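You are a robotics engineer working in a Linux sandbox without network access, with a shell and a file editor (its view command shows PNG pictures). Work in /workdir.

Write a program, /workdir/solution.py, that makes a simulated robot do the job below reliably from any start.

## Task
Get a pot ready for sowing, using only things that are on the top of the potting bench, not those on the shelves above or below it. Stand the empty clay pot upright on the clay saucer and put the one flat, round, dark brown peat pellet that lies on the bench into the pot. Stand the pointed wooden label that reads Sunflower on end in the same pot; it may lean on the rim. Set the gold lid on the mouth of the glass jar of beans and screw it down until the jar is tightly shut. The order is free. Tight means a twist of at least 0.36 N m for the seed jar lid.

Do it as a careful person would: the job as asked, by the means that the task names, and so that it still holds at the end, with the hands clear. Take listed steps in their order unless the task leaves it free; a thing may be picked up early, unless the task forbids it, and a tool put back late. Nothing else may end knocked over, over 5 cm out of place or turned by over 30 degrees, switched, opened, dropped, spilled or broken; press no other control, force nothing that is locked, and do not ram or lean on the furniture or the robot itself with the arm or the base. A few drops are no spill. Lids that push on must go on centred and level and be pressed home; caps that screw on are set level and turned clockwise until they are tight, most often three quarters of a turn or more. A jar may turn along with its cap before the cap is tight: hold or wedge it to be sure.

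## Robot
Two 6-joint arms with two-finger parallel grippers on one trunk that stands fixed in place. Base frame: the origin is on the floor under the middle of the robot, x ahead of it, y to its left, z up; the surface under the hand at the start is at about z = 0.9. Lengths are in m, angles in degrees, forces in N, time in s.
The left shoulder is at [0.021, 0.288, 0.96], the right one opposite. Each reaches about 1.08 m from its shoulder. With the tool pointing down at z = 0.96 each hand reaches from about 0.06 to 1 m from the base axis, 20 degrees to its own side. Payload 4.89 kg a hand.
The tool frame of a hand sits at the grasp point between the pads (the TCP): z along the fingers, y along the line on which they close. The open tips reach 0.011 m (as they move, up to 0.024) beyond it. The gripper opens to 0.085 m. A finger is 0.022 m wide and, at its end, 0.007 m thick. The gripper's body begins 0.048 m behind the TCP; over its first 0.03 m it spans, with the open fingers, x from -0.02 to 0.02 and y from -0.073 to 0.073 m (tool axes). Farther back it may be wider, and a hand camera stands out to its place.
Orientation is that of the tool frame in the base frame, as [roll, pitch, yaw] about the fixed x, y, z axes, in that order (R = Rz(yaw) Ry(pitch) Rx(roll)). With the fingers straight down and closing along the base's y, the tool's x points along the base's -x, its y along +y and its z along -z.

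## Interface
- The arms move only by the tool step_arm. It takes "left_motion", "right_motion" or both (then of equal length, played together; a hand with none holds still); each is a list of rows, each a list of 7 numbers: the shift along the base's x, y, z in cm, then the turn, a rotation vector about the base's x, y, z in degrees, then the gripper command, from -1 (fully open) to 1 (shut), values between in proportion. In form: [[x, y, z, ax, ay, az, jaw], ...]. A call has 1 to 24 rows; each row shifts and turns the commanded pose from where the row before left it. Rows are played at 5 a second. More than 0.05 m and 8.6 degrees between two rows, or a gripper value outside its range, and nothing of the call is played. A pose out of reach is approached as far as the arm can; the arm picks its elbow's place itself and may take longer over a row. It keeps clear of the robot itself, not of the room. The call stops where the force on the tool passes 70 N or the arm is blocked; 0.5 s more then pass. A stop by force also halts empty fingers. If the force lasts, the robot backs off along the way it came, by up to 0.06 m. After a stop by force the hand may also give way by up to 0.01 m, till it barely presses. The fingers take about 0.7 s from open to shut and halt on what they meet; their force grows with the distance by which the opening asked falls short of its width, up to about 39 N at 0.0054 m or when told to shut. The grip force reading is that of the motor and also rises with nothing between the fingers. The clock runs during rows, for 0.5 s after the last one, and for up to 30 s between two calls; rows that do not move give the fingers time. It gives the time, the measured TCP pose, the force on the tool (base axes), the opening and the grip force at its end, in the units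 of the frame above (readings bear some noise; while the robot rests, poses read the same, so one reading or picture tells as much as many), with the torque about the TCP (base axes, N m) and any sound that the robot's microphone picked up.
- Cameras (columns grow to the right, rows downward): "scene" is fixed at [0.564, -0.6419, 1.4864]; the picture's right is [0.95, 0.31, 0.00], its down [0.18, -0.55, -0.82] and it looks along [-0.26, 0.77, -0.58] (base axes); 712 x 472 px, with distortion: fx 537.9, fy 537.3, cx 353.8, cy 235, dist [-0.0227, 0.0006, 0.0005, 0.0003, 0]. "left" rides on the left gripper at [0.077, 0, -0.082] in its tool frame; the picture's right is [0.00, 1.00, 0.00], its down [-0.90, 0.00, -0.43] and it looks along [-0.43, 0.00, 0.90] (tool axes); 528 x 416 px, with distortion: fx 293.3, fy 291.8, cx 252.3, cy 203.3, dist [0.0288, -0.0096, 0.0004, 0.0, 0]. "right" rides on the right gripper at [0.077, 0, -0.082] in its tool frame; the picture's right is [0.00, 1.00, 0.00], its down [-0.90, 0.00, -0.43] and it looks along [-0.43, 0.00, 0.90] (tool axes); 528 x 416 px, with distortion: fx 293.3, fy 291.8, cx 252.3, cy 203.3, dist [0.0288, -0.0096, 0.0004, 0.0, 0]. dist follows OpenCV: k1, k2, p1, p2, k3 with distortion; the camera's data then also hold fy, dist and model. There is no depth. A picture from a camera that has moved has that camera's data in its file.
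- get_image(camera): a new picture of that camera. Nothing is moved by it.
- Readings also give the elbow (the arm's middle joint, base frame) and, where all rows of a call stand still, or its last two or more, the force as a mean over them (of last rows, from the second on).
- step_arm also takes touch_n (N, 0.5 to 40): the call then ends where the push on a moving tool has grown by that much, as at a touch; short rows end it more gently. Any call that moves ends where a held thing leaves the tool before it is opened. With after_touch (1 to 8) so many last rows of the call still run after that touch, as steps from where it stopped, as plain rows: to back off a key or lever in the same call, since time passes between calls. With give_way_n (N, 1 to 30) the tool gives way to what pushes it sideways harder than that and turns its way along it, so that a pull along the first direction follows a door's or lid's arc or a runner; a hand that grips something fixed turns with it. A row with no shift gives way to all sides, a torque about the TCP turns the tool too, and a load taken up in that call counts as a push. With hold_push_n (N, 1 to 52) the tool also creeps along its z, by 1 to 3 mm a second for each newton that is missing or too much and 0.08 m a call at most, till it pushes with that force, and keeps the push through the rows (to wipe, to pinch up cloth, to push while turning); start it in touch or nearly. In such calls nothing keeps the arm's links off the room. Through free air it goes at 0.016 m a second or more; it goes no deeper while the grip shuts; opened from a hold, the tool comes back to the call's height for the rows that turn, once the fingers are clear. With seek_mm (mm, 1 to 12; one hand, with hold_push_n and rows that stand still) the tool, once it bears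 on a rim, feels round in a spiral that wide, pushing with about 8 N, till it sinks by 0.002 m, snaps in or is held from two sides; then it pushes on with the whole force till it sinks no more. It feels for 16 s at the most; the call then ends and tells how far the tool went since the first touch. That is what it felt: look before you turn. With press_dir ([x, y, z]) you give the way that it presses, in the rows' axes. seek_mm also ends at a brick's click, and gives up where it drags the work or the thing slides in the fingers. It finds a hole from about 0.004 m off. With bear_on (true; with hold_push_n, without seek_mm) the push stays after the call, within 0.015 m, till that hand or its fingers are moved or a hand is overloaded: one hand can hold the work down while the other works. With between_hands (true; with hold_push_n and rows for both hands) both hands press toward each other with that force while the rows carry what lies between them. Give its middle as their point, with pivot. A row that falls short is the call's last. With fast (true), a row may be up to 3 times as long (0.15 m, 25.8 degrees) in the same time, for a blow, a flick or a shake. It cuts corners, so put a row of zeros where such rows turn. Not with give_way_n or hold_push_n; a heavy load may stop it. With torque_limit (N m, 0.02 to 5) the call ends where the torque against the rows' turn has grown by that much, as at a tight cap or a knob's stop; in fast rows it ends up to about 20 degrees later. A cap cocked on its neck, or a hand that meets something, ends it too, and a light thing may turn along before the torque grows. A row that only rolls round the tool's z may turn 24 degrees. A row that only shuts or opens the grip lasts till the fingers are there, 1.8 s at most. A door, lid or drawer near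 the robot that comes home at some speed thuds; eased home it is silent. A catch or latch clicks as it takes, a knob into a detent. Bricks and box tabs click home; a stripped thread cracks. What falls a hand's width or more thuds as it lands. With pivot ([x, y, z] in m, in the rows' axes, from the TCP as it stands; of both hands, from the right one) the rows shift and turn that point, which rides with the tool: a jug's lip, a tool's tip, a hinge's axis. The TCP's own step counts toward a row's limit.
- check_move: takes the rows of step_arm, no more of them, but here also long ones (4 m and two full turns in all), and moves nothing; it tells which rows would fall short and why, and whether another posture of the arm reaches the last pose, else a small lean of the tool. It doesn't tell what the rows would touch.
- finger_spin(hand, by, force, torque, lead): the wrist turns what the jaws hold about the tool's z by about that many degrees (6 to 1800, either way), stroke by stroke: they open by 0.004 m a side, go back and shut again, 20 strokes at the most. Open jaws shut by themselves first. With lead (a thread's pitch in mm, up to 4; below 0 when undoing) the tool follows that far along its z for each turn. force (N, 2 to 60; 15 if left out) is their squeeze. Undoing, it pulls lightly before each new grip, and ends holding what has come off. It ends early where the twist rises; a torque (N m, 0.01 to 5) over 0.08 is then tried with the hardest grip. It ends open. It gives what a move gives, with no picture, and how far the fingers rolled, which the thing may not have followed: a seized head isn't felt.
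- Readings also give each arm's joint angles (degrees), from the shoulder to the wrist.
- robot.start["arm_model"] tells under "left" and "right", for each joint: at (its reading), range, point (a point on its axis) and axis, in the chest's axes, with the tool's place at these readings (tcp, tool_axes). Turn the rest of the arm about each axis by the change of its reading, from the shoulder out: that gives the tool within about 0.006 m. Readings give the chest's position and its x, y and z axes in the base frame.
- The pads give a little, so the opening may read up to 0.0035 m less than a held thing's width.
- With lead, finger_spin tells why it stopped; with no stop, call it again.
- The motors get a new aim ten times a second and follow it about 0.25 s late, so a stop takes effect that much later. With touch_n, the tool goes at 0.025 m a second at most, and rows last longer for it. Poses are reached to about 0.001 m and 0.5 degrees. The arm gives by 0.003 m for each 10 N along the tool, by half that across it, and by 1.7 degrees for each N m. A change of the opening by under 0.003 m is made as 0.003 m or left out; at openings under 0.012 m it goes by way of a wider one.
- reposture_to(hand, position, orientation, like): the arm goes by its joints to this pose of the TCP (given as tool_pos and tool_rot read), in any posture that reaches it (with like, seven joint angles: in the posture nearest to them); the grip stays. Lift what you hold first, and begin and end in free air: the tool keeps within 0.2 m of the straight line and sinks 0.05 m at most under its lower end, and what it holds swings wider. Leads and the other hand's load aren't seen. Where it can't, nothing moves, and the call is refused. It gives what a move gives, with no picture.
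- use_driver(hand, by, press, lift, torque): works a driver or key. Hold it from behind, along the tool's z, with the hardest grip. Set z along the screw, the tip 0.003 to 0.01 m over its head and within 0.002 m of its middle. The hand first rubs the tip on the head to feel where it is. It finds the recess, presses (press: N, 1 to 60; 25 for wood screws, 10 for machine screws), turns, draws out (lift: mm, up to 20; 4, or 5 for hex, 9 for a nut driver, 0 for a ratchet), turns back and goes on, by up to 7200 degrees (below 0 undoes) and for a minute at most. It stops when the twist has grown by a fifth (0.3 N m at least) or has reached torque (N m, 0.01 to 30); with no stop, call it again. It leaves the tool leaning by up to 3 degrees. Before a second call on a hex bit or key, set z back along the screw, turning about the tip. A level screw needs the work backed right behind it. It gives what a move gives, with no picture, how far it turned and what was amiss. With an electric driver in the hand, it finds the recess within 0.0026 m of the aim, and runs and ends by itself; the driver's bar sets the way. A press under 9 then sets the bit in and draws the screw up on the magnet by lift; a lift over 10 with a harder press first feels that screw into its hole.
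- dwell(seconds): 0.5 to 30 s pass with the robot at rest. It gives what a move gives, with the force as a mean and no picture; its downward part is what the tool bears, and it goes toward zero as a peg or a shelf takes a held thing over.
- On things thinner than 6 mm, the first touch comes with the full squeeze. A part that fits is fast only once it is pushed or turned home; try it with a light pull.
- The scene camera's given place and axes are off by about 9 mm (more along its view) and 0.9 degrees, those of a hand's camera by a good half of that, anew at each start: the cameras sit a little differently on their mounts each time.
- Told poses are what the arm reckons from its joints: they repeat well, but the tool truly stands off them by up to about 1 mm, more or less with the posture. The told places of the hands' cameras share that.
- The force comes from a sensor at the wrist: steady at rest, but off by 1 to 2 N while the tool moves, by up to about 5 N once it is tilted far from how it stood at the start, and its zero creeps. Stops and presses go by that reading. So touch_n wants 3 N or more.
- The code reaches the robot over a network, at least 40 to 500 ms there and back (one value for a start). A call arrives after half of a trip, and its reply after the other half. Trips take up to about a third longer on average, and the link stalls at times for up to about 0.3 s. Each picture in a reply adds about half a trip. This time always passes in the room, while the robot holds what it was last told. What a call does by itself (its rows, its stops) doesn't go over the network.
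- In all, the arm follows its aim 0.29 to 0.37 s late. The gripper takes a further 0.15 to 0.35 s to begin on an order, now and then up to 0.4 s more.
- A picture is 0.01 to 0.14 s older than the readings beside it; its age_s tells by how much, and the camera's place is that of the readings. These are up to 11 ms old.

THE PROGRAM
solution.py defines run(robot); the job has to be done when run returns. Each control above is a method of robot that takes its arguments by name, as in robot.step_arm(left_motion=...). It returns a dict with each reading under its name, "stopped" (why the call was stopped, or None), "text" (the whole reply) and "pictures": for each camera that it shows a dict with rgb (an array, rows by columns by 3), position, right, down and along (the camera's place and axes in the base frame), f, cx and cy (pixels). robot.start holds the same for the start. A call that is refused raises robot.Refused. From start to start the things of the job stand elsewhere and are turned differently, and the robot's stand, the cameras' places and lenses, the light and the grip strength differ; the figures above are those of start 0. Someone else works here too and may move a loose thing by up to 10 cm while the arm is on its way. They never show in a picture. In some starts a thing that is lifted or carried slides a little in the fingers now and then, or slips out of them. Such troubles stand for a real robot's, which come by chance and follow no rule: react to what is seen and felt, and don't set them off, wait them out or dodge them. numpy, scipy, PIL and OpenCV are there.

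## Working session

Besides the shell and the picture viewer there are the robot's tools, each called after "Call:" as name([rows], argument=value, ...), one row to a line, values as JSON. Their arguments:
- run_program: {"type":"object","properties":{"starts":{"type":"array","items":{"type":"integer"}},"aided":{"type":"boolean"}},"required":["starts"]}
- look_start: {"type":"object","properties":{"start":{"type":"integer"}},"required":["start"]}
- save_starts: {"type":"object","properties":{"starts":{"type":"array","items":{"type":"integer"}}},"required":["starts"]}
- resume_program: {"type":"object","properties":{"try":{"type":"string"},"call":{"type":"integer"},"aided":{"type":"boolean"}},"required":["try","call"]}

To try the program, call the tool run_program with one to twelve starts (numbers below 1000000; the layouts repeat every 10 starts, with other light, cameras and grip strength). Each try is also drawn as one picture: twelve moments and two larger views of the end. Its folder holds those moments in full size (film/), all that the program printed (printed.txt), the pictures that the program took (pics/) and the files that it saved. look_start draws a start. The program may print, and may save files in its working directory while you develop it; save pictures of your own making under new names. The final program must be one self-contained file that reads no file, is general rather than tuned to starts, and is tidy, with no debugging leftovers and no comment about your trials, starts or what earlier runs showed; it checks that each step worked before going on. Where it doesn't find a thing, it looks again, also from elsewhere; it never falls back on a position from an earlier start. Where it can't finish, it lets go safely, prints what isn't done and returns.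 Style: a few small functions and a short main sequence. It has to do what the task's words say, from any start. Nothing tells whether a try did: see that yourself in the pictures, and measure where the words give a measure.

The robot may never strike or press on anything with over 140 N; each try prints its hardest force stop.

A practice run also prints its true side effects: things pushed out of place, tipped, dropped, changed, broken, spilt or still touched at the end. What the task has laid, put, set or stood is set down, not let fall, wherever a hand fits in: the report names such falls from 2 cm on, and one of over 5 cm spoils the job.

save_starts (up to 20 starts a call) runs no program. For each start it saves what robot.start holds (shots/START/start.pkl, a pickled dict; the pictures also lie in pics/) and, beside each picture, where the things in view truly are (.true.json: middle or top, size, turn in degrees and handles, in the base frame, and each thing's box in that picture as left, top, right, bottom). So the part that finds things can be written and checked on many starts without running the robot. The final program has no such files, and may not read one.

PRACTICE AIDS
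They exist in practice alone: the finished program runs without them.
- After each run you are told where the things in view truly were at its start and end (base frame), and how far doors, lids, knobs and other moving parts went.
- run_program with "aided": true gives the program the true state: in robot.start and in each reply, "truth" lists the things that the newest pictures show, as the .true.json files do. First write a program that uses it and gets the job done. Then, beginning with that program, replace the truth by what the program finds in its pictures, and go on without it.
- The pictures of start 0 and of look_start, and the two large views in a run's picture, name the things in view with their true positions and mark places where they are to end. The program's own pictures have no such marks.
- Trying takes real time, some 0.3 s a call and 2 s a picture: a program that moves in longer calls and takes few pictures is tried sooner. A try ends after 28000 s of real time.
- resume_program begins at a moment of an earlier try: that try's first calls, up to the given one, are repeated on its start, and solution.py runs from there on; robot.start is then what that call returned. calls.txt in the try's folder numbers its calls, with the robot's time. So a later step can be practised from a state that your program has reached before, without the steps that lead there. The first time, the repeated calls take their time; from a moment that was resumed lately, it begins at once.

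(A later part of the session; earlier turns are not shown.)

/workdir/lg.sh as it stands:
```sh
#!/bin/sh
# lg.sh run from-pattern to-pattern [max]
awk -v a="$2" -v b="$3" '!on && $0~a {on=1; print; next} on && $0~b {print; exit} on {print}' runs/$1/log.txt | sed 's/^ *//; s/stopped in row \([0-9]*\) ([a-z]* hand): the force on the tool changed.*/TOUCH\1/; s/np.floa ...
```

View /workdir/view/a.png

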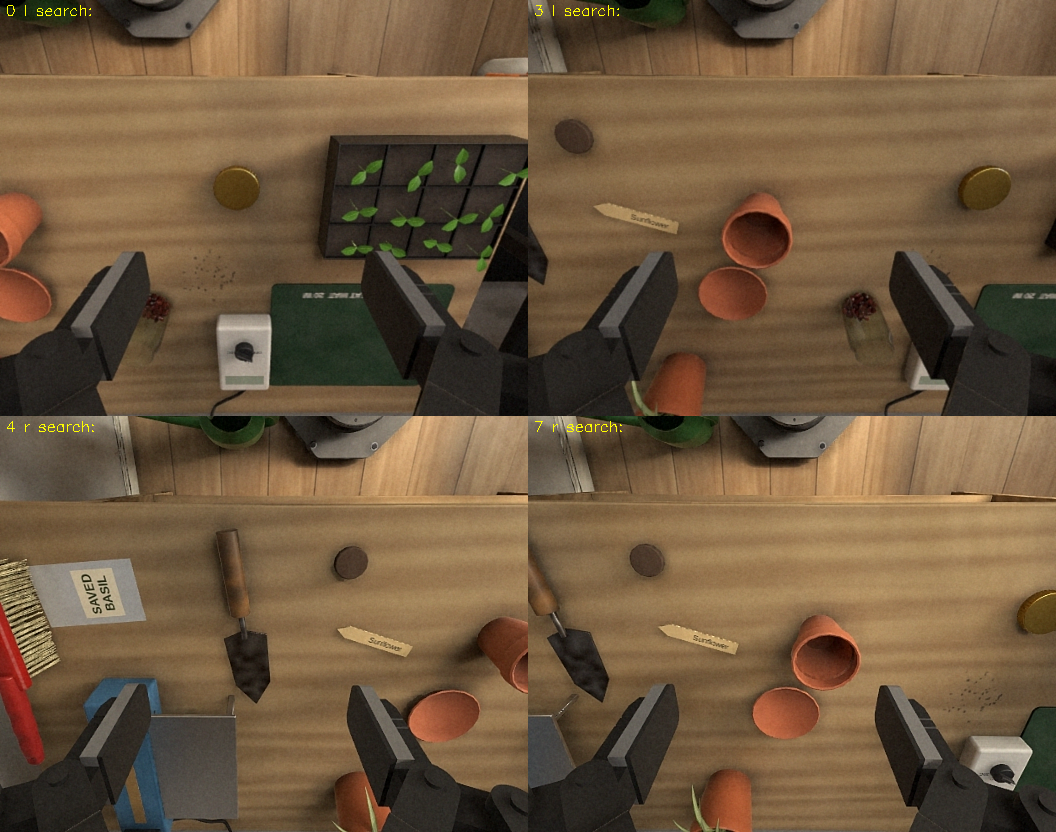

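Call:
run_program(starts=[41,47,50,52,53,54,55,56,58,59], aided=true)

```text
start 41: the program ran to its end; ended at 402 s after 344 calls; force stops 0; side effects: none; picture: runs/024_start41/film.png
truly, at the start (base frame, m): clay pot middle [0.319, -0.152, 0.937], turned -49.0 degrees; clay saucer middle [0.678, 0.051, 0.907], turned -108.0 degrees; peat pellet middle [0.601, -0.06, 0.904], turned -12.0 degrees; plant label middle [0.556, -0.304, 0.901], turned 149.0 degrees; seed jar middle [0.461, -0.095, 0.944], turned 11.0 degrees; plant label middle [0.718, -0.271, 1.361], turned -91.0 degrees; plant label middle [0.754, -0.271, 1.361], turned -87.0 degrees; plant label middle [0.747, -0.389, 1.361], turned -93.0 degrees; plant label middle [0.786, -0.271, 1.361], turned -89.0 degrees; plant label middle [0.783, -0.389, 1.361], turned -91.0 degrees; plant label middle [0.82, -0.271, 1.361], turned -92.0 degrees; peat pellet middle [0.722, -0.039, 1.364], turned -92.0 degrees; plant label middle [0.818, -0.389, 1.361], turned -94.0 degrees; peat pellet middle [0.724, 0.058, 1.364], turned -90.0 degrees; seed jar lid middle [0.4, 0.2, 0.906], turned -180.0 degrees; plant label middle [0.855, -0.271, 1.361], turned -87.0 degrees
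truly, at the end (base frame, m): clay pot middle [0.678, 0.049, 0.942], turned -60.0 degrees; clay saucer middle [0.678, 0.051, 0.907], turned -108.0 degrees; plant label middle [0.673, 0.059, 0.958], turned 120.0 degrees; seed jar middle [0.461, -0.095, 0.944], turned 10.0 degrees; seedling tray middle [0.41, 0.42, 0.934], turned -180.0 degrees; garden trowel middle [0.428, -0.43, 0.913], turned -172.0 degrees; seed pouch middle [0.38, -0.63, 0.901], its own corners [[0.417, -0.562, 0.9], [0.332, -0.569, 0.9], [0.343, -0.698, 0.9], [0.428, -0.691, 0.9]], 100% lying open; seed jar lid middle [0.461, -0.095, 0.985], turned 90.0 degrees; seed chest radish drawer middle [0.368, -0.771, 1.158], slid to 0.0 (shut 0.0, open 0.125); seed chest chili drawer middle [0.368, -0.771, 1.23], slid to 0.0 (shut 0.0, open 0.125); seed chest thyme drawer middle [0.264, -0.771, 1.158], slid to 0.0 (shut 0.0, open 0.125); bag sealer press arm middle [0.654, -0.6, 1.065], turned to -32.0 degrees (shut -32.0, open 0.0); seed chest cosmos drawer middle [0.264, -0.771, 1.23], slid to -0.0 (shut 0.0, open 0.125); hand brush middle [0.47, -0.72, 0.939], turned -180.0 degrees; seed chest cornflower drawer middle [0.472, -0.771, 1.158], slid to 0.0 (shut 0.0, open 0.125); seed chest sunflower drawer middle [0.472, -0.771, 1.23], slid to -0.0 (shut 0.0, open 0.125)
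truly, parts that move: seed chest thyme drawer slides from 0 (shut) to 125 (open) mm: 0 at the start, 0 to 0 on the way, 0 at the end; bag sealer press arm turns from -32 (shut) to 0 (open) degrees: -32 at the start, -32 to -32 on the way, -32 at the end; seed chest cosmos drawer slides from 0 (shut) to 125 (open) mm: -0 at the start, -0 to -0 on the way, -0 at the end; seed chest marigold drawer slides from 0 (shut) to 125 (open) mm: -0 at the start, -0 to -0 on the way, -0 at the end; heat mat dial turns from -60 (shut) to 60 (open) degrees: -60 at the start, -60 to -60 on the way, -60 at the end; seed chest lavender drawer slides from 0 (shut) to 125 (open) mm: -0 at the start, -0 to -0 on the way, -0 at the end; seed chest radish drawer slides from 0 (shut) to 125 (open) mm: 0 at the start, 0 to 0 on the way, 0 at the end; seed chest chili drawer slides from 0 (shut) to 125 (open) mm: 0 at the start, 0 to 0 on the way, 0 at the end
Done.
calls 344 pics 44 real 810 cpu 35

start 47: the program ran to its end; ended at 459 s after 374 calls; force stops 0; side effects: none; picture: runs/024_start47/film.png
truly, at the start (base frame, m): clay pot middle [0.485, 0.014, 0.937], turned 160.0 degrees; clay saucer middle [0.62, -0.03, 0.907], turned 180.0 degrees; peat pellet middle [0.385, -0.2, 0.904], turned -119.0 degrees; plant label middle [0.494, -0.152, 0.901], turned 71.0 degrees; seed jar middle [0.652, 0.165, 0.944], turned -50.0 degrees; seed jar lid middle [0.45, 0.3, 0.906], turned 180.0 degrees; plant label middle [0.768, -0.171, 1.361], turned -91.0 degrees; peat pellet middle [0.774, 0.158, 1.364], turned -90.0 degrees; peat pellet middle [0.782, 0.109, 1.364], turned -94.0 degrees; plant label middle [0.804, -0.171, 1.361], turned -87.0 degrees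; heat mat dial middle [0.712, 0.308, 0.94], turned to -60.0 degrees (shut -60.0, open 60.0); garden trowel middle [0.477, -0.331, 0.913], turned -172.0 degrees; peat pellet middle [0.826, 0.158, 1.364], turned -89.0 degrees; peat pellet middle [0.772, 0.06, 1.364], turned -92.0 degrees; plant label middle [0.797, -0.29, 1.361], turned -93.0 degrees; seedling tray middle [0.46, 0.52, 0.934], turned 180.0 degrees
truly, at the end (base frame, m): clay pot middle [0.619, -0.03, 0.942], turned 160.0 degrees; clay saucer middle [0.62, -0.03, 0.907], turned 180.0 degrees; plant label middle [0.634, -0.031, 0.961], turned -3.0 degrees; seed jar middle [0.652, 0.166, 0.944], turned -50.0 degrees; garden trowel middle [0.477, -0.331, 0.913], turned -172.0 degrees; seedling tray middle [0.46, 0.52, 0.934], turned 180.0 degrees; seed pouch middle [0.43, -0.53, 0.901], its own corners [[0.466, -0.462, 0.9], [0.382, -0.469, 0.9], [0.393, -0.599, 0.9], [0.478, -0.591, 0.9]], 100% lying open; hand brush middle [0.519, -0.62, 0.939], turned 180.0 degrees; seed jar lid middle [0.652, 0.166, 0.985], turned -42.0 degrees; heat mat dial middle [0.712, 0.308, 0.94], turned to -60.0 degrees (shut -60.0, open 60.0); bag sealer middle [0.71, -0.44, 0.945], turned 180.0 degrees
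truly, parts that move: heat mat dial turns from -60 (shut) to 60 (open) degrees: -60 at the start, -60 to -60 on the way, -60 at the end; bag sealer press arm turns from -32 (shut) to 0 (open) degrees: -32 at the start, -32 to -32 on the way, -32 at the end
Done.
calls 374 pics 45 real 873 cpu 39

start 50: the program ran to its end; ended at 1246 s after 980 calls; force stops 0; side effects: plant tag on the floor; plant tag was dropped, not set down; picture: runs/024_start50/film.png
truly, at the start (base frame, m): clay pot middle [0.355, -0.059, 0.937], turned -105.0 degrees; clay saucer middle [0.583, -0.063, 0.907], turned 156.0 degrees; peat pellet middle [0.458, 0.039, 0.904], turned -153.0 degrees; plant label middle [0.401, -0.202, 0.901], turned -90.0 degrees; seed jar middle [0.547, 0.082, 0.944], turned -62.0 degrees; bag sealer press arm middle [0.704, -0.55, 1.065], turned to -32.0 degrees (shut -32.0, open 0.0); garden trowel middle [0.477, -0.381, 0.913], turned -172.0 degrees; seed jar lid middle [0.45, 0.25, 0.906], turned 180.0 degrees; spider plant middle [0.789, -0.173, 0.975], turned 180.0 degrees; bag sealer middle [0.71, -0.49, 0.945], turned 180.0 degrees; seed chest sunflower drawer middle [0.522, -0.722, 1.23], slid to -0.0 (shut 0.0, open 0.125); seed chest cornflower drawer middle [0.522, -0.722, 1.158], slid to 0.0 (shut 0.0, open 0.125); seed pouch middle [0.43, -0.58, 0.901], its own corners [[0.466, -0.512, 0.9], [0.382, -0.519, 0.9], [0.393, -0.649, 0.9], [0.478, -0.641, 0.9]], 100% lying open; heat mat dial middle [0.712, 0.258, 0.94], turned to -60.0 degrees (shut -60.0, open 60.0); seed chest lettuce drawer middle [0.626, -0.722, 1.23], slid to 0.0 (shut 0.0, open 0.125); seed chest parsley drawer middle [0.626, -0.722, 1.158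], slid to 0.0 (shut 0.0, open 0.125)
truly, at the end (base frame, m): clay pot middle [0.582, -0.064, 0.942], turned -110.0 degrees; clay saucer middle [0.583, -0.063, 0.907], turned 156.0 degrees; peat pellet middle [0.582, -0.063, 0.915], turned -116.0 degrees; plant label middle [0.232, -0.154, 0.001], turned 0.0 degrees; seed jar middle [0.548, 0.081, 0.944], turned -62.0 degrees; garden trowel middle [0.477, -0.381, 0.913], turned -172.0 degrees; seed chest thyme drawer middle [0.314, -0.722, 1.158], slid to 0.0 (shut 0.0, open 0.125); seed pouch middle [0.43, -0.58, 0.901], its own corners [[0.466, -0.512, 0.9], [0.382, -0.519, 0.9], [0.393, -0.649, 0.9], [0.478, -0.641, 0.9]], 100% lying open; seed chest cosmos drawer middle [0.314, -0.722, 1.23], slid to -0.0 (shut 0.0, open 0.125); seed chest radish drawer middle [0.418, -0.722, 1.158], slid to 0.0 (shut 0.0, open 0.125); seed chest chili drawer middle [0.418, -0.722, 1.23], slid to 0.0 (shut 0.0, open 0.125); hand brush middle [0.519, -0.67, 0.939], turned 180.0 degrees; seed chest cornflower drawer middle [0.522, -0.722, 1.158], slid to 0.0 (shut 0.0, open 0.125); seed chest sunflower drawer middle [0.522, -0.722, 1.23], slid to -0.0 (shut 0.0, open 0.125); bag sealer press arm middle [0.704, -0.55, 1.065], turned to -32.0 degrees (shut -32.0, open 0.0); seed jar lid middle [0.548, 0.081, 0.985], turned -74.0 degrees
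truly, parts that move: bag sealer press arm turns from -32 (shut) to 0 (open) degrees: -32 at the start, -32 to -32 on the way, -32 at the end; seed chest sunflower drawer slides from 0 (shut) to 125 (open) mm: -0 at the start, -0 to -0 on the way, -0 at the end; seed chest cornflower drawer slides from 0 (shut) to 125 (open) mm: 0 at the start, 0 to 0 on the way, 0 at the end; heat mat dial turns from -60 (shut) to 60 (open) degrees: -60 at the start, -60 to -60 on the way, -60 at the end; seed chest lettuce drawer slides from 0 (shut) to 125 (open) mm: 0 at the start, 0 to 0 on the way, 0 at the end; seed chest parsley drawer slides from 0 (shut) to 125 (open) mm: 0 at the start, 0 to 0 on the way, 0 at the end; seed chest thyme drawer slides from 0 (shut) to 125 (open) mm: 0 at the start, 0 to 0 on the way, 0 at the end; seed chest cosmos drawer slides from 0 (shut) to 125 (open) mm: -0 at the start, -0 to -0 on the way, -0 at the end
Setback: the right camera could not be set by the label
Setback: the lid does not sit on the jar
Setback: stopped in row 3 (right hand): the held thing left the tool; the commanded pose is now the measured one
Setback: the label is not to be seen
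Setback: the label was not found
Setback: the label was not found
Setback: the label was not found
Setback: the label was not found
Setback: the label was not found
Setback: the label was not found
Not in place: label.
calls 980 pics 216 real 2270 cpu 195

start 52: the program ran to its end; ended at 524 s after 384 calls; force stops 0; side effects: none; picture: runs/024_start52/film.png
truly, at the start (base frame, m): clay pot middle [0.406, 0.022, 0.937], turned -81.0 degrees; clay saucer middle [0.649, 0.083, 0.907], turned 159.0 degrees; peat pellet middle [0.512, -0.067, 0.904], turned 32.0 degrees; plant label middle [0.394, -0.173, 0.901], turned -180.0 degrees; seed jar middle [0.359, 0.228, 0.944], turned 119.0 degrees; garden trowel middle [0.478, -0.33, 0.913], turned -172.0 degrees; seed jar lid middle [0.45, 0.3, 0.906], turned 180.0 degrees; plant label middle [0.768, -0.171, 1.361], turned -91.0 degrees; bag sealer press arm middle [0.704, -0.5, 1.065], turned to -32.0 degrees (shut -32.0, open 0.0); heat mat dial middle [0.712, 0.308, 0.94], turned to -60.0 degrees (shut -60.0, open 60.0); seedling tray middle [0.46, 0.52, 0.934], turned 180.0 degrees; plant label middle [0.804, -0.171, 1.361], turned -87.0 degrees; heat mat middle [0.73, 0.447, 0.916], turned -90.0 degrees; plant label middle [0.836, -0.171, 1.361], turned -89.0 degrees; bag sealer middle [0.71, -0.44, 0.945], turned 180.0 degrees; seed pouch middle [0.43, -0.53, 0.901], its own corners [[0.467, -0.462, 0.9], [0.382, -0.469, 0.9], [0.393, -0.598, 0.9], [0.478, -0.591, 0.9]], 100% lying open
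truly, at the end (base frame, m): clay pot middle [0.65, 0.083, 0.942], turned -80.0 degrees; clay saucer middle [0.649, 0.083, 0.907], turned 159.0 degrees; plant label middle [0.663, 0.085, 0.96], turned 27.0 degrees; seed jar middle [0.36, 0.226, 0.944], turned 117.0 degrees; seed jar lid middle [0.36, 0.226, 0.985], turned -143.0 degrees; garden trowel middle [0.478, -0.33, 0.913], turned -172.0 degrees; seedling tray middle [0.46, 0.52, 0.934], turned 180.0 degrees; seed pouch middle [0.43, -0.53, 0.901], its own corners [[0.467, -0.462, 0.9], [0.382, -0.469, 0.9], [0.393, -0.598, 0.9], [0.478, -0.591, 0.9]], 100% lying open; hand brush middle [0.52, -0.62, 0.939], turned 180.0 degrees; heat mat dial middle [0.712, 0.308, 0.94], turned to -60.0 degrees (shut -60.0, open 60.0); bag sealer middle [0.71, -0.44, 0.945], turned 180.0 degrees
truly, parts that move: bag sealer press arm turns from -32 (shut) to 0 (open) degrees: -32 at the start, -32 to -32 on the way, -32 at the end; heat mat dial turns from -60 (shut) to 60 (open) degrees: -60 at the start, -60 to -60 on the way, -60 at the end
Setback: stopped in row 4 (right hand): the held thing left the tool; the commanded pose is now the measured one
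Done.
calls 384 pics 51 real 1003 cpu 39

start 53: the program ran to its end; ended at 605 s after 487 calls; force stops 0; side effects: none; picture: runs/024_start53/film.png
truly, at the start (base frame, m): clay pot middle [0.414, -0.109, 0.937], turned 147.0 degrees; clay saucer middle [0.633, -0.019, 0.907], turned -17.0 degrees; peat pellet middle [0.482, -0.212, 0.904], turned -131.0 degrees; plant label middle [0.574, -0.244, 0.901], turned -110.0 degrees; seed jar middle [0.485, 0.026, 0.944], turned -142.0 degrees; garden trowel middle [0.527, -0.381, 0.913], turned -172.0 degrees; seed jar lid middle [0.5, 0.25, 0.906], turned 180.0 degrees; bag sealer press arm middle [0.754, -0.55, 1.065], turned to -32.0 degrees (shut -32.0, open 0.0); seed pouch middle [0.48, -0.58, 0.901], its own corners [[0.516, -0.512, 0.9], [0.432, -0.519, 0.9], [0.443, -0.649, 0.9], [0.528, -0.641, 0.9]], 100% lying open; seedling tray middle [0.51, 0.47, 0.934], turned 180.0 degrees; spider plant middle [0.839, -0.173, 0.975], turned 180.0 degrees; heat mat dial middle [0.762, 0.258, 0.94], turned to -60.0 degrees (shut -60.0, open 60.0)
truly, at the end (base frame, m): clay pot middle [0.648, -0.01, 0.942], turned -170.0 degrees; clay saucer middle [0.648, -0.011, 0.907], turned -16.0 degrees; plant label middle [0.66, -0.008, 0.959], turned 10.0 degrees; seed jar middle [0.485, 0.026, 0.944], turned -142.0 degrees; garden trowel middle [0.527, -0.381, 0.913], turned -172.0 degrees; seedling tray middle [0.51, 0.47, 0.934], turned 180.0 degrees; seed chest thyme drawer middle [0.364, -0.722, 1.158], slid to 0.0 (shut 0.0, open 0.125); seed chest cosmos drawer middle [0.364, -0.722, 1.23], slid to -0.0 (shut 0.0, open 0.125); seed pouch middle [0.48, -0.58, 0.901], its own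 corners [[0.516, -0.512, 0.9], [0.432, -0.519, 0.9], [0.443, -0.649, 0.9], [0.528, -0.641, 0.9]], 100% lying open; seed chest radish drawer middle [0.468, -0.722, 1.158], slid to 0.0 (shut 0.0, open 0.125); seed chest chili drawer middle [0.468, -0.722, 1.23], slid to 0.0 (shut 0.0, open 0.125); hand brush middle [0.569, -0.67, 0.939], turned 180.0 degrees; seed chest cornflower drawer middle [0.572, -0.722, 1.158], slid to 0.0 (shut 0.0, open 0.125); seed chest sunflower drawer middle [0.572, -0.722, 1.23], slid to -0.0 (shut 0.0, open 0.125); seed jar lid middle [0.485, 0.026, 0.985], turned -64.0 degrees; bag sealer press arm middle [0.754, -0.55, 1.065], turned to -32.0 degrees (shut -32.0, open 0.0)
truly, parts that move: bag sealer press arm turns from -32 (shut) to 0 (open) degrees: -32 at the start, -32 to -32 on the way, -32 at the end; heat mat dial turns from -60 (shut) to 60 (open) degrees: -60 at the start, -60 to -60 on the way, -60 at the end; seed chest thyme drawer slides from 0 (shut) to 125 (open) mm: 0 at the start, 0 to 0 on the way, 0 at the end; seed chest cosmos drawer slides from 0 (shut) to 125 (open) mm: -0 at the start, -0 to -0 on the way, -0 at the end; seed chest radish drawer slides from 0 (shut) to 125 (open) mm: 0 at the start, 0 to 0 on the way, 0 at the end; seed chest chili drawer slides from 0 (shut) to 125 (open) mm: 0 at the start, 0 to 0 on the way, 0 at the end; seed chest cornflower drawer slides from 0 (shut) to 125 (open) mm: 0 at the start, 0 to 0 on the way, 0 at the end; seed chest sunflower drawer slides from 0 (shut) to 125 (open) mm: -0 at the start, -0 to -0 on the way, -0 at the end
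Setback: the pot has slid down in the fingers
Setback: stopped in row 14 (right hand): the held thing left the tool; the commanded pose is now the measured one
Done.
calls 487 pics 59 real 1141 cpu 46

start 54: the program ran to its end; ended at 663 s after 536 calls; force stops 0; side effects: none; picture: runs/024_start54/film.png
truly, at the start (base frame, m): clay pot middle [0.351, -0.097, 0.937], turned -2.0 degrees; clay saucer middle [0.596, -0.189, 0.907], turned 29.0 degrees; peat pellet middle [0.381, -0.175, 0.904], turned -76.0 degrees; plant label middle [0.376, -0.326, 0.901], turned 177.0 degrees; seed jar middle [0.519, -0.017, 0.944], turned 128.0 degrees; seed jar lid middle [0.45, 0.2, 0.906], turned -180.0 degrees; garden trowel middle [0.478, -0.43, 0.913], turned -172.0 degrees; bag sealer press arm middle [0.704, -0.6, 1.065], turned to -32.0 degrees (shut -32.0, open 0.0)
truly, at the end (base frame, m): clay pot middle [0.595, -0.189, 0.942], turned 0.0 degrees; clay saucer middle [0.596, -0.189, 0.907], turned 29.0 degrees; plant label middle [0.594, -0.176, 0.959], turned 70.0 degrees; seed jar middle [0.519, -0.016, 0.944], turned 128.0 degrees; seedling tray middle [0.46, 0.42, 0.934], turned -180.0 degrees; garden trowel middle [0.478, -0.43, 0.913], turned -172.0 degrees; seed pouch middle [0.43, -0.63, 0.901], its own corners [[0.467, -0.562, 0.9], [0.382, -0.569, 0.9], [0.393, -0.698, 0.9], [0.478, -0.691, 0.9]], 100% lying open; hand brush middle [0.52, -0.72, 0.939], turned -180.0 degrees; bag sealer press arm middle [0.704, -0.6, 1.065], turned to -32.0 degrees (shut -32.0, open 0.0)
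truly, parts that move: bag sealer press arm turns from -32 (shut) to 0 (open) degrees: -32 at the start, -32 to -32 on the way, -32 at the end; heat mat dial turns from -60 (shut) to 60 (open) degrees: -60 at the start, -60 to -60 on the way, -60 at the end
Setback: the pot has slid down in the fingers
Done.
calls 536 pics 93 real 1219 cpu 65

start 55: the program ran to its end; ended at 705 s after 477 calls; force stops 0; side effects: none; picture: runs/024_start55/film.png
truly, at the start (base frame, m): clay pot middle [0.394, -0.115, 0.937], turned -115.0 degrees; clay saucer middle [0.592, -0.043, 0.907], turned 3.0 degrees; peat pellet middle [0.467, 0.079, 0.904], turned -149.0 degrees; plant label middle [0.388, -0.222, 0.901], turned 136.0 degrees; seed jar middle [0.559, 0.086, 0.944], turned 109.0 degrees; seed jar lid middle [0.45, 0.25, 0.906], turned 180.0 degrees; garden trowel middle [0.477, -0.381, 0.913], turned -172.0 degrees; heat mat dial middle [0.712, 0.258, 0.94], turned to -60.0 degrees (shut -60.0, open 60.0); seedling tray middle [0.46, 0.47, 0.934], turned 180.0 degrees
truly, at the end (base frame, m): clay pot middle [0.59, -0.045, 0.942], turned -89.0 degrees; clay saucer middle [0.592, -0.043, 0.907], turned 3.0 degrees; peat pellet middle [0.589, -0.046, 0.915], turned -168.0 degrees; plant label middle [0.605, -0.042, 0.962], turned 10.0 degrees; seed jar middle [0.559, 0.086, 0.944], turned 110.0 degrees; garden trowel middle [0.477, -0.381, 0.913], turned -172.0 degrees; seedling tray middle [0.46, 0.47, 0.934], turned 180.0 degrees; seed chest thyme drawer middle [0.314, -0.722, 1.158], slid to 0.0 (shut 0.0, open 0.125); seed pouch middle [0.43, -0.58, 0.901], its own corners [[0.466, -0.512, 0.9], [0.382, -0.519, 0.9],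 [0.393, -0.649, 0.9], [0.478, -0.641, 0.9]], 100% lying open; seed chest cosmos drawer middle [0.314, -0.722, 1.23], slid to -0.0 (shut 0.0, open 0.125); seed chest radish drawer middle [0.418, -0.722, 1.158], slid to 0.0 (shut 0.0, open 0.125); seed chest chili drawer middle [0.418, -0.722, 1.23], slid to 0.0 (shut 0.0, open 0.125); seed packet middle [0.314, -0.752, 1.151], turned 179.0 degrees; seed chest marigold drawer middle [0.418, -0.722, 1.302], slid to -0.0 (shut 0.0, open 0.125); seed packet middle [0.418, -0.752, 1.145], turned -180.0 degrees; seed packet middle [0.418, -0.752, 1.217], turned -180.0 degrees
truly, parts that move: heat mat dial turns from -60 (shut) to 60 (open) degrees: -60 at the start, -60 to -60 on the way, -60 at the end; seed chest thyme drawer slides from 0 (shut) to 125 (open) mm: 0 at the start, 0 to 0 on the way, 0 at the end; seed chest cosmos drawer slides from 0 (shut) to 125 (open) mm: -0 at the start, -0 to -0 on the way, -0 at the end; seed chest radish drawer slides from 0 (shut) to 125 (open) mm: 0 at the start, 0 to 0 on the way, 0 at the end; seed chest chili drawer slides from 0 (shut) to 125 (open) mm: 0 at the start, 0 to 0 on the way, 0 at the end; seed chest marigold drawer slides from 0 (shut) to 125 (open) mm: -0 at the start, -0 to -0 on the way, -0 at the end; bag sealer press arm turns from -32 (shut) to 0 (open) degrees: -32 at the start, -32 to -32 on the way, -32 at the end; seed chest cornflower drawer slides from 0 (shut) to 125 (open) mm: 0 at the start, 0 to 0 on the way, 0 at the end
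Setback: the right camera could not be set by the label
Setback: the pellet is not in the hand
Setback: stopped in row 11 (right hand): the held thing left the tool; the commanded pose is now the measured one
Done.
calls 477 pics 70 real 1279 cpu 54

start 56: the program ran to its end; ended at 524 s after 353 calls; force stops 0; side effects: none; picture: runs/024_start56/film.png
truly, at the start (base frame, m): clay pot middle [0.395, -0.245, 0.937], turned -134.0 degrees; clay saucer middle [0.41, 0.038, 0.907], turned 81.0 degrees; peat pellet middle [0.583, -0.199, 0.904], turned 142.0 degrees; plant label middle [0.641, -0.284, 0.901], turned 88.0 degrees; seed jar middle [0.582, 0.135, 0.944], turned 107.0 degrees; plant label middle [0.768, -0.221, 1.361], turned -91.0 degrees; garden trowel middle [0.477, -0.381, 0.913], turned -172.0 degrees; seed jar lid middle [0.45, 0.25, 0.906], turned 180.0 degrees; plant label middle [0.804, -0.221, 1.361], turned -87.0 degrees; peat pellet middle [0.774, 0.108, 1.364], turned -90.0 degrees; plant label middle [0.797, -0.34, 1.361], turned -93.0 degrees; peat pellet middle [0.772, 0.01, 1.364], turned -92.0 degrees; peat pellet middle [0.782, 0.059, 1.364], turned -94.0 degrees; plant label middle [0.836, -0.221, 1.361], turned -89.0 degrees; plant label middle [0.833, -0.34, 1.361], turned -91.0 degrees
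truly, at the end (base frame, m): clay pot middle [0.409, 0.039, 0.942], turned -120.0 degrees; clay saucer middle [0.41, 0.038, 0.907], turned 81.0 degrees; plant label middle [0.419, 0.049, 0.96], turned 43.0 degrees; seed jar middle [0.582, 0.136, 0.944], turned 87.0 degrees; garden trowel middle [0.477, -0.381, 0.913], turned -172.0 degrees; seedling tray middle [0.46, 0.47, 0.934], turned 180.0 degrees; seed chest thyme drawer middle [0.314, -0.722, 1.158], slid to 0.0 (shut 0.0, open 0.125); seed pouch middle [0.43, -0.58, 0.901], its own corners [[0.466, -0.512, 0.9], [0.382, -0.519, 0.9], [0.393, -0.649, 0.9], [0.478, -0.641, 0.9]], 100% lying open; seed chest chili drawer middle [0.418, -0.722, 1.23], slid to 0.0 (shut 0.0, open 0.125); seed chest marigold drawer middle [0.418, -0.722, 1.302], slid to -0.0 (shut 0.0, open 0.125); hand brush middle [0.519, -0.67, 0.939], turned 180.0 degrees; seed jar lid middle [0.582, 0.136, 0.984], turned 160.0 degrees
truly, parts that move: seed chest thyme drawer slides from 0 (shut) to 125 (open) mm: 0 at the start, 0 to 0 on the way, 0 at the end; seed chest chili drawer slides from 0 (shut) to 125 (open) mm: 0 at the start, 0 to 0 on the way, 0 at the end; seed chest marigold drawer slides from 0 (shut) to 125 (open) mm: -0 at the start, -0 to -0 on the way, -0 at the end; bag sealer press arm turns from -32 (shut) to 0 (open) degrees: -32 at the start, -32 to -32 on the way, -32 at the end; heat mat dial turns from -60 (shut) to 60 (open) degrees: -60 at the start, -60 to -60 on the way, -60 at the end
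Done.
calls 353 pics 43 real 979 cpu 36

start 58: the program ran to its end; ended at 1235 s after 937 calls; force stops 0; side effects: plant tag on the floor; picture: runs/024_start58/film.png
truly, at the start (base frame, m): clay pot middle [0.44, -0.197, 0.937], turned 122.0 degrees; clay saucer middle [0.643, -0.198, 0.907], turned -9.0 degrees; peat pellet middle [0.595, -0.066, 0.904], turned -96.0 degrees; plant label middle [0.535, -0.239, 0.901], turned -82.0 degrees; seed jar middle [0.71, 0.093, 0.944], turned 107.0 degrees; garden trowel middle [0.528, -0.38, 0.913], turned -172.0 degrees; seed jar lid middle [0.5, 0.25, 0.906], turned -180.0 degrees; plant label middle [0.818, -0.221, 1.361], turned -91.0 degrees; bag sealer press arm middle [0.754, -0.55, 1.065], turned to -32.0 degrees (shut -32.0, open 0.0); peat pellet middle [0.824, 0.108, 1.364], turned -90.0 degrees; seed pouch middle [0.48, -0.58, 0.901], its own corners [[0.517, -0.512, 0.9], [0.432, -0.519, 0.9], [0.443, -0.648, 0.9], [0.528, -0.641, 0.9]], 100% lying open; plant label middle [0.847, -0.339, 1.361], turned -93.0 degrees; peat pellet middle [0.822, 0.011, 1.364], turned -92.0 degrees; peat pellet middle [0.832, 0.059, 1.364], turned -94.0 degrees; heat mat dial middle [0.762, 0.258, 0.94], turned to -60.0 degrees (shut -60.0, open 60.0); seed chest chili drawer middle [0.468, -0.721, 1.23], slid to 0.0 (shut 0.0, open 0.125)
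truly, at the end (base frame, m): clay pot middle [0.644, -0.198, 0.942], turned 130.0 degrees; clay saucer middle [0.643, -0.198, 0.907], turned -9.0 degrees; plant label middle [0.41, -0.263, 0.009], turned 137.0 degrees; seed jar middle [0.71, 0.093, 0.944], turned 108.0 degrees; garden trowel middle [0.528, -0.38, 0.913], turned -172.0 degrees; seedling tray middle [0.51, 0.47, 0.934], turned -180.0 degrees; seed chest thyme drawer middle [0.364, -0.721, 1.158], slid to 0.0 (shut 0.0, open 0.125); seed chest cosmos drawer middle [0.364, -0.721, 1.23], slid to -0.0 (shut 0.0, open 0.125); seed pouch middle [0.48, -0.58, 0.901], its own corners [[0.517, -0.512, 0.9], [0.432, -0.519, 0.9], [0.443, -0.648, 0.9], [0.528, -0.641, 0.9]], 100% lying open; seed chest radish drawer middle [0.468, -0.721, 1.158], slid to 0.0 (shut 0.0, open 0.125); seed chest lavender drawer middle [0.364, -0.721, 1.302], slid to -0.0 (shut 0.0, open 0.125); seed chest chili drawer middle [0.468, -0.721, 1.23], slid to 0.0 (shut 0.0, open 0.125); seed chest marigold drawer middle [0.468, -0.721, 1.302], slid to -0.0 (shut 0.0, open 0.125); hand brush middle [0.57, -0.67, 0.939], turned -180.0 degrees; seed chest cornflower drawer middle [0.572, -0.721, 1.158], slid to 0.0 (shut 0.0, open 0.125); seed chest sunflower drawer middle [0.572, -0.721, 1.23], slid to 0.0 (shut 0.0, open 0.125)
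truly, parts that move: bag sealer press arm turns from -32 (shut) to 0 (open) degrees: -32 at the start, -32 to -32 on the way, -32 at the end; heat mat dial turns from -60 (shut) to 60 (open) degrees: -60 at the start, -60 to -60 on the way, -60 at the end; seed chest chili drawer slides from 0 (shut) to 125 (open) mm: 0 at the start, 0 to 0 on the way, 0 at the end; seed chest thyme drawer slides from 0 (shut) to 125 (open) mm: 0 at the start, 0 to 0 on the way, 0 at the end; seed chest cosmos drawer slides from 0 (shut) to 125 (open) mm: -0 at the start, -0 to -0 on the way, -0 at the end; seed chest radish drawer slides from 0 (shut) to 125 (open) mm: 0 at the start, 0 to 0 on the way, 0 at the end; seed chest marigold drawer slides from 0 (shut) to 125 (open) mm: -0 at the start, -0 to -0 on the way, -0 at the end; seed chest cornflower drawer slides from 0 (shut) to 125 (open) mm: 0 at the start, 0 to 0 on the way, 0 at the end
Setback: stopped in row 4 (left hand): the arm was blocked; the commanded pose is now the measured one
Setback: stopped in row 3 (right hand): the held thing left the tool; the commanded pose is now the measured one
Setback: the label was not found
Setback: the label was not found
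Setback: the label was not found
Setback: the label was not found
Setback: the label was not found
Setback: the label was not found
Setback: the label was not found
Not in place: label.
calls 937 pics 216 real 2194 cpu 209

start 59: the program ran to its end; ended at 457 s after 361 calls; force stops 0; side effects: none; picture: runs/024_start59/film.png
truly, at the start (base frame, m): clay pot middle [0.419, -0.111, 0.937], turned 23.0 degrees; clay saucer middle [0.577, -0.174, 0.907], turned -16.0 degrees; peat pellet middle [0.544, -0.026, 0.904], turned 71.0 degrees; plant label middle [0.582, -0.328, 0.901], turned -17.0 degrees; seed jar middle [0.756, 0.086, 0.944], turned 175.0 degrees; garden trowel middle [0.477, -0.431, 0.913], turned -172.0 degrees; bag sealer press arm middle [0.704, -0.6, 1.065], turned to -32.0 degrees (shut -32.0, open 0.0); seed jar lid middle [0.45, 0.2, 0.906], turned 180.0 degrees; spider plant middle [0.789, -0.223, 0.975], turned 180.0 degrees; peat pellet middle [0.772, -0.04, 1.364], turned -92.0 degrees; peat pellet middle [0.774, 0.058, 1.364], turned -90.0 degrees; bag sealer middle [0.71, -0.54, 0.945], turned 180.0 degrees
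truly, at the end (base frame, m): clay pot middle [0.577, -0.173, 0.942], turned 20.0 degrees; clay saucer middle [0.577, -0.174, 0.907], turned -16.0 degrees; plant label middle [0.592, -0.17, 0.962], turned 2.0 degrees; seed jar middle [0.755, 0.089, 0.944], turned 168.0 degrees; garden trowel middle [0.477, -0.431, 0.913], turned -172.0 degrees; seedling tray middle [0.46, 0.42, 0.934], turned 180.0 degrees; seed pouch middle [0.43, -0.63, 0.901], its own corners [[0.466, -0.562, 0.9], [0.382, -0.569, 0.9], [0.393, -0.699, 0.9], [0.478, -0.691, 0.9]], 100% lying open; hand brush middle [0.519, -0.72, 0.939], turned 180.0 degrees; bag sealer press arm middle [0.704, -0.6, 1.065], turned to -32.0 degrees (shut -32.0, open 0.0)
truly, parts that move: bag sealer press arm turns from -32 (shut) to 0 (open) degrees: -32 at the start, -32 to -32 on the way, -32 at the end; heat mat dial turns from -60 (shut) to 60 (open) degrees: -60 at the start, -60 to -60 on the way, -60 at the end
Done.
calls 361 pics 45 real 971 cpu 38
```

```bash
cd /workdir; for r in 50 58; do echo == $r; W=125 ./lg.sh 024_start$r "> close_on label" "> let_go" 22 | grep -v "> notice"; done; grep -h "= front" runs/024_*/log.txt | tr -s ' \n' ' '
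```

```text
== 50
> close_on label
#383 t470 r n1 [0.4057 -0.1786 0.9245] [-88.6 -0.1] w 0.0181 F [1.9, 0.1, 2.0] Tz 0.01 
* label (0.404, -0.139, 0.9, -88.0, 0)
#385 t471 r n2 [0.4052 -0.179 0.9321] [-88.6 0.2] w 0.0181 F [1.3, 0.0, -1.2] Tz -0.01 
* label (0.404, -0.14, 0.907, -88.0, 0)
#387 t477 r n24 [0.3356 -0.1785 0.932] [90.5 0.3] w 0.0181 F [2.2, 0.4, -0.3] Tz 0.0 
* label (0.335, -0.218, 0.901, 91.0, 4)
#388 t480 r n12 [0.3014 -0.1785 0.9326] [180.1 0.1] w 0.0181 F [1.9, 0.3, -1.4] Tz 0.0 
* label (0.34, -0.179, 0.901, -180.0, 3)
#390 t482 r n3 [0.3009 -0.1786 0.9242] [180. 0.1] w 0.0088 F [2.0, 0.3, -1.0] Tz 0.0 stopped in row 3 (right hand): the held 
* label (0.338, -0.176, 0.885, 177.0, 25)
! Setback stopped in row 3 (right hand): the held thing left the tool; the commanded pose is now the measured one
! Setback stopped in row 3 (right hand): the held thing left the tool; the commanded pose is now the measured one
> let_go
== 58
> close_on label
#312 t401 r n1 [0.5393 -0.2783 0.9242] [-82.3 0.] w 0.018 F [-0.6, 0.1, 2.1] Tz -0.01 
* label (0.534, -0.239, 0.9, -82.0, 0)
#314 t403 r n2 [0.5394 -0.2782 0.9321] [-82.3 0.] w 0.018 F [-0.3, -0.4, 0.1] Tz -0.02 
* label (0.534, -0.239, 0.908, -82.0, 0)
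#316 t408 r n15 [0.4596 -0.2226 0.9319] [27.9 0.2] w 0.018 F [-0.1, -0.4, -1.0] Tz -0.02 
* label (0.425, -0.242, 0.908, 28.0, 0)
#318 t412 r n15 [0.3771 -0.1899 0.9318] [139. -0.] w 0.018 F [0.1, -0.6, -0.2] Tz -0.02 
* label (0.408, -0.216, 0.904, 139.0, 2)
#320 t414 r n6 [0.3504 -0.1796 0.932] [179.7 -0.2] w 0.018 F [0.4, -0.3, 0.4] Tz -0.01 
* label (0.391, -0.18, 0.904, 180.0, 2)
#322 t416 r n3 [0.3506 -0.1797 0.9241] [180.1 -0.1] w 0.0084 F [0.1, -0.3, 0.3] Tz 0.0 stopped in row 3 (right hand): the hel
! Setback stopped in row 3 (right hand): the held thing left the tool; the commanded pose is now the measured one
! Setback stopped in row 3 (right hand): the held thing left the tool; the commanded pose is now the measured one
> let_go
 = front 0.2698 = front 0.3202 = front 0.3204 = front 0.3205 = front 0.3189 = front 0.3699 = front 0.37020000000000003 = front 0.3191 = front 0.31980000000000003 = front 0.32 = front 0.3199 = front 0.37 = front 0.3195 
```

```bash
cd /workdir; for r in 52 53 55; do grep -B3 -A2 "left the tool; *$\|#.*left the tool" runs/024_start$r/log.txt | grep -v "Setback" | sed 's/^ *//; s/np.float64//g; s/  */ /g' | cut -c1-100; echo; done
```

```text
* pellet (0.575, -0.047, 0.923, 16.0, 7)
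#159 t199 r n7 [0.6683 0.0094 1.0212] [ 5.1 -4.2] w 0.0368 F [0.3, 0.8, 0.2] Tz 0.02 
* pellet (0.668, 0.009, 0.994, 27.0, 4)
#161 t201 r n4 [0.7033 0.0636 1.0223] [-19.7 -12.2] w 0.026 F [0.1, 0.7, -0.1] Tz 0.04 stopped in ro
* pellet (0.703, -0.007, 0.9, 105.0, 10)

* label (0.392, -0.361, 0.9, 180.0, 0)
#396 t471 r n4 [ 0.3494 -0.3607 0.938 ] [-180. 0.3] w 0.0177 F [0.1, 0.0, -0.8] Tz -0.01 
* label (0.391, -0.361, 0.924, 180.0, 4)
#398 t475 r n16 [ 0.5032 -0.1954 0.9383] [-79.3 12. ] w 0.0085 F [0.0, -1.3, 0.1] Tz -0.01 stopped i
* label (0.476, -0.201, 0.9, -104.0, 0)

#389 t560 r n1 [ 0.2999 -0.2191 0.9073] [180. 0.] w 0.0176 F [1.0, -1.3, 0.5] Tz 0.03 
#391 t563 r n4 [ 0.3 -0.2187 0.9378] [180. 0.] w 0.0176 F [0.6, -1.5, -1.0] Tz 0.01 
* label (0.339, -0.219, 0.931, 180.0, 0)
#393 t567 r n11 [ 0.4108 -0.137 0.9384] [104.9 12.2] w 0.0101 F [0.7, -1.8, 0.5] Tz 0.04 stopped in 
* label (0.4, -0.19, 0.9, 126.0, 0)
```

```bash
cd /workdir; f() { sed 's/^ *//; s/np.float64//g; s/  */ /g; s/stopped in row \([0-9]*\) ([a-z]* hand): the force on the tool changed.*/TOUCH\1/; s/\[ /[/g; s/ \]/]/g' | cut -c1-${1:-125}; }; echo == 58; grep -B9 -A1 "#.*arm was blocked" runs/024_start58/log.txt | f; echo == 50; grep -B12 -m1 "Setback the lid does not sit" runs/024_start50/log.txt | f 200; echo == 56; grep -A60 "> screw_down" runs/024_start56/log.txt | grep "\* jar\|= " | f | head -30
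```

```text
== 58
> shut_jar
> plan_screwing
= (<<run_path>.Hand object at 0x7f3eedb4a510>, (40.0), array([0.6981, 0.0916, 0.942 , 20. , 52.]))
#178 t205 r n3 [0.623 -0.2335 1.0227] [-0.1 -1.8] w 0.0853 F [-0.2, -0.2, 0.7] Tz 0.0 
#180 t207 r n5 [0.4609 -0.3289 1.0935] [-8.8 -0.8] w 0.0853 F [0.4, 0.5, -0.2] Tz 0.0 
#182 t209 r n4 [0.3401 -0.4001 1.1599] [0.2 0.3] w 0.0853 F [0.7, 0.0, 0.5] Tz -0.01 
> locate jar (-12.0, 0.058)
#184 t213 l n3 [0.4247 0.3308 1.1572] [8. 0.2] w 0.0853 F [-0.9, -0.1, -0.2] Tz -0.01 
#186 t215 l n7 [0.6213 0.1542 1.0268] [23.8 -0.] w 0.0853 F [-0.7, -0.1, 0.6] Tz 0.0 
#188 t217 l n4 [0.7651 0.0979 1.0225] [0.7 -11.8] w 0.0853 F [0.4, -0.5, 0.3] Tz -0.01 stopped in row 4 (left hand): the arm 
! Setback stopped in row 4 (left hand): the arm was blocked; the commanded pose is now the measured one
== 50
#219 t242 l n1 [0.4499 0.2495 0.9225] [69.9 -0.1] w 0.0575 F [-0.9, 0.0, 2.1] Tz 0.02 
#221 t244 l n3 [0.4493 0.2493 0.9427] [69.9 -0.1] w 0.0575 F [-0.6, 0.5, 0.0] Tz 0.01 
* lid (0.449, 0.249, 0.92, 180.0, 0)
#223 t248 l n13 [0.4492 0.202 0.9421] [-25.7 -0.] w 0.0573 F [-0.6, 0.9, 0.3] Tz 0.02 
* lid (0.449, 0.202, 0.934, 75.0, 1)
#225 t251 l n12 [0.5126 0.1139 1.0317] [-110.6 0.2] w 0.0568 F [-0.7, 0.7, 0.0] Tz 0.01 
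* lid (0.513, 0.114, 1.03, -9.0, 1)
#227 t253 l n3 [0.5465 0.0808 1.0209] [-119.9 0.1] w 0.0568 F [-0.6, 0.9, 0.6] Tz 0.03 
* lid (0.547, 0.081, 1.019, -19.0, 1)
> seat_lid
#228 t258 l n23 {'touch_n': 4.0} [0.547 0.0807 0.9977] [-119.7 0.1] w 0.0568 F [-0.5, 0.5, 0.7] Tz 0.05 
* lid (0.547, 0.081, 1.002, -19.0, 2)
! Setback the lid does not sit on the jar
== 56
= 0.03
= 0.03
= 0.03
```

```bash
cd /workdir; f() { sed 's/^ *//; s/np.float64//g; s/  */ /g; s/stopped in row \([0-9]*\) ([a-z]* hand): the force on the tool changed.*/TOUCH\1/; s/\[ /[/g; s/ \]/]/g' | cut -c1-${1:-100}; }; echo == 53; grep -B7 -A14 -m1 "Setback the pot has slid" runs/024_start53/log.txt | f;  echo == 54; grep -B5 -A12 -m1 "Setback the pot has slid" runs/024_start54/log.txt | f; grep -n "^> " runs/024_start54/log.txt | f
```

```text
== 53
#122 t137 r n2 [0.5254 -0.0694 0.9661] [33.7 -0.2] w 0.0725 F [-0.8, -0.2, -0.6] Tz -0.01 
* pot (0.517, -0.074, 0.9, 144.0, 0)
#123 t138 r n2 [0.5629 -0.0592 0.9664] [36.2 -0.3] w 0.0713 F [-1.4, -0.9, 0.0] Tz 0.0 
* pot (0.553, -0.065, 0.9, 150.0, 0)
#125 t140 r n2 [0.5895 -0.0436 0.9666] [35.2 -0.3] w 0.0708 F [-2.1, -1.5, 1.8] Tz 0.0 
* pot (0.579, -0.05, 0.9, 150.0, 1)
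* saucer (0.648, -0.011, 0.9, -16.0, 0)
! Setback the pot has slid down in the fingers
! Setback the pot has slid down in the fingers
> let_go
#127 t142 r n8 [0.5893 -0.0426 1.0215] [35.7 -0.4] w 0.0708 F [0.2, -0.1, -1.2] Tz -0.01 
* pot (0.579, -0.049, 0.954, 150.0, 1)
#129 t145 r n10 [0.4137 -0.1039 0.9923] [26.1 -0.3] w 0.0708 F [0.1, -0.3, -1.3] Tz 0.0 
* pot (0.402, -0.108, 0.925, 141.0, 1)
#130 t148 r n16 {'touch_n': 4.0} [0.4132 -0.1035 0.9666] [26.1 -0.3] w 0.0708 F [-0.9, -0.1, 0.4] Tz
* pot (0.402, -0.108, 0.9, 141.0, 1)
> release [(0.4132), (-0.1035), 0.9, 0.0]
#131 t149 r n1 [0.4132 -0.1035 0.9666] [26.1 -0.3] w 0.0851 F [-1.1, 0.1, 0.2] Tz 0.0 
* pot (0.401, -0.108, 0.9, 141.0, 0)
#133 t151 r n4 [0.413 -0.1034 1.0216] [26.1 -0.3] w 0.0851 F [-0.6, -0.3, -0.7] Tz -0.01 
> let_go
> search ['pot']
== 54
#170 t215 r n11 {'touch_n': 4.0} [0.3483 -0.1022 0.9351] [-65.4 -0.] w 0.0853 F [0.4, -0.6, -0.3] Tz
#171 t217 r n1 [0.3487 -0.1019 0.9382] [-65. -0.1] w 0.0752 F [-1.0, 0.5, 5.4] Tz 0.0 
* pot (0.349, -0.1, 0.9, -5.0, 0)
#173 t218 r n2 [0.348 -0.1026 0.951] [-65. -0.] w 0.0688 F [0.4, -0.5, -1.3] Tz -0.03 
* pot (0.348, -0.1, 0.9, -4.0, 0)
! Setback the pot has slid down in the fingers
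> let_go
#175 t220 r n3 [0.3473 -0.1039 0.9933] [-64.9 0.] w 0.0688 F [0.0, 0.3, -2.8] Tz -0.02 
* pot (0.347, -0.102, 0.942, -4.0, 0)
#176 t224 r n16 {'touch_n': 4.0} [0.3465 -0.105 0.9513] [-64.9 0.] w 0.0688 F [0.1, 0.4, -0.5] Tz -0
* pot (0.347, -0.103, 0.9, -4.0, 0)
> release [(0.3465), (-0.105), 0.9, 0.0]
#177 t225 r n1 [0.3465 -0.105 0.9513] [-64.9 0.] w 0.0853 F [0.4, -0.1, -1.2] Tz -0.01 
#179 t227 r n5 [0.3468 -0.1051 1.0217] [-64.4 0.] w 0.0853 F [-0.4, 0.0, -1.4] Tz -0.02 
> let_go
> search ['pellet', 'pot']
#181 t231 r n9 [0.3407 -0.4006 1.1594] [-0. 0.] w 0.0853 F [0.3, 0.0, -1.2] Tz -0.02 
#183 t232 l n3 [0.3816 0.3191 1.1695] [0.3 -0.1] w 0.0853 F [-0.9, 1.3, 0.5] Tz 0.01 
1:> search ['jar', 'label', 'lid', 'pellet', 'pot', 'saucer']
57:> calibrate ('lid', 'saucer', 'pellet')
94:> calibrate ('label', 'saucer', 'pellet')
130:> stand_pot
183:> let_go
191:> let_go
192:> search ['pellet', 'pot']
248:> stand_pot
340:> check_contents pellet
350:> search ['pellet']
363:> drop_pellet
425:> shut_jar
569:> stand_label
```

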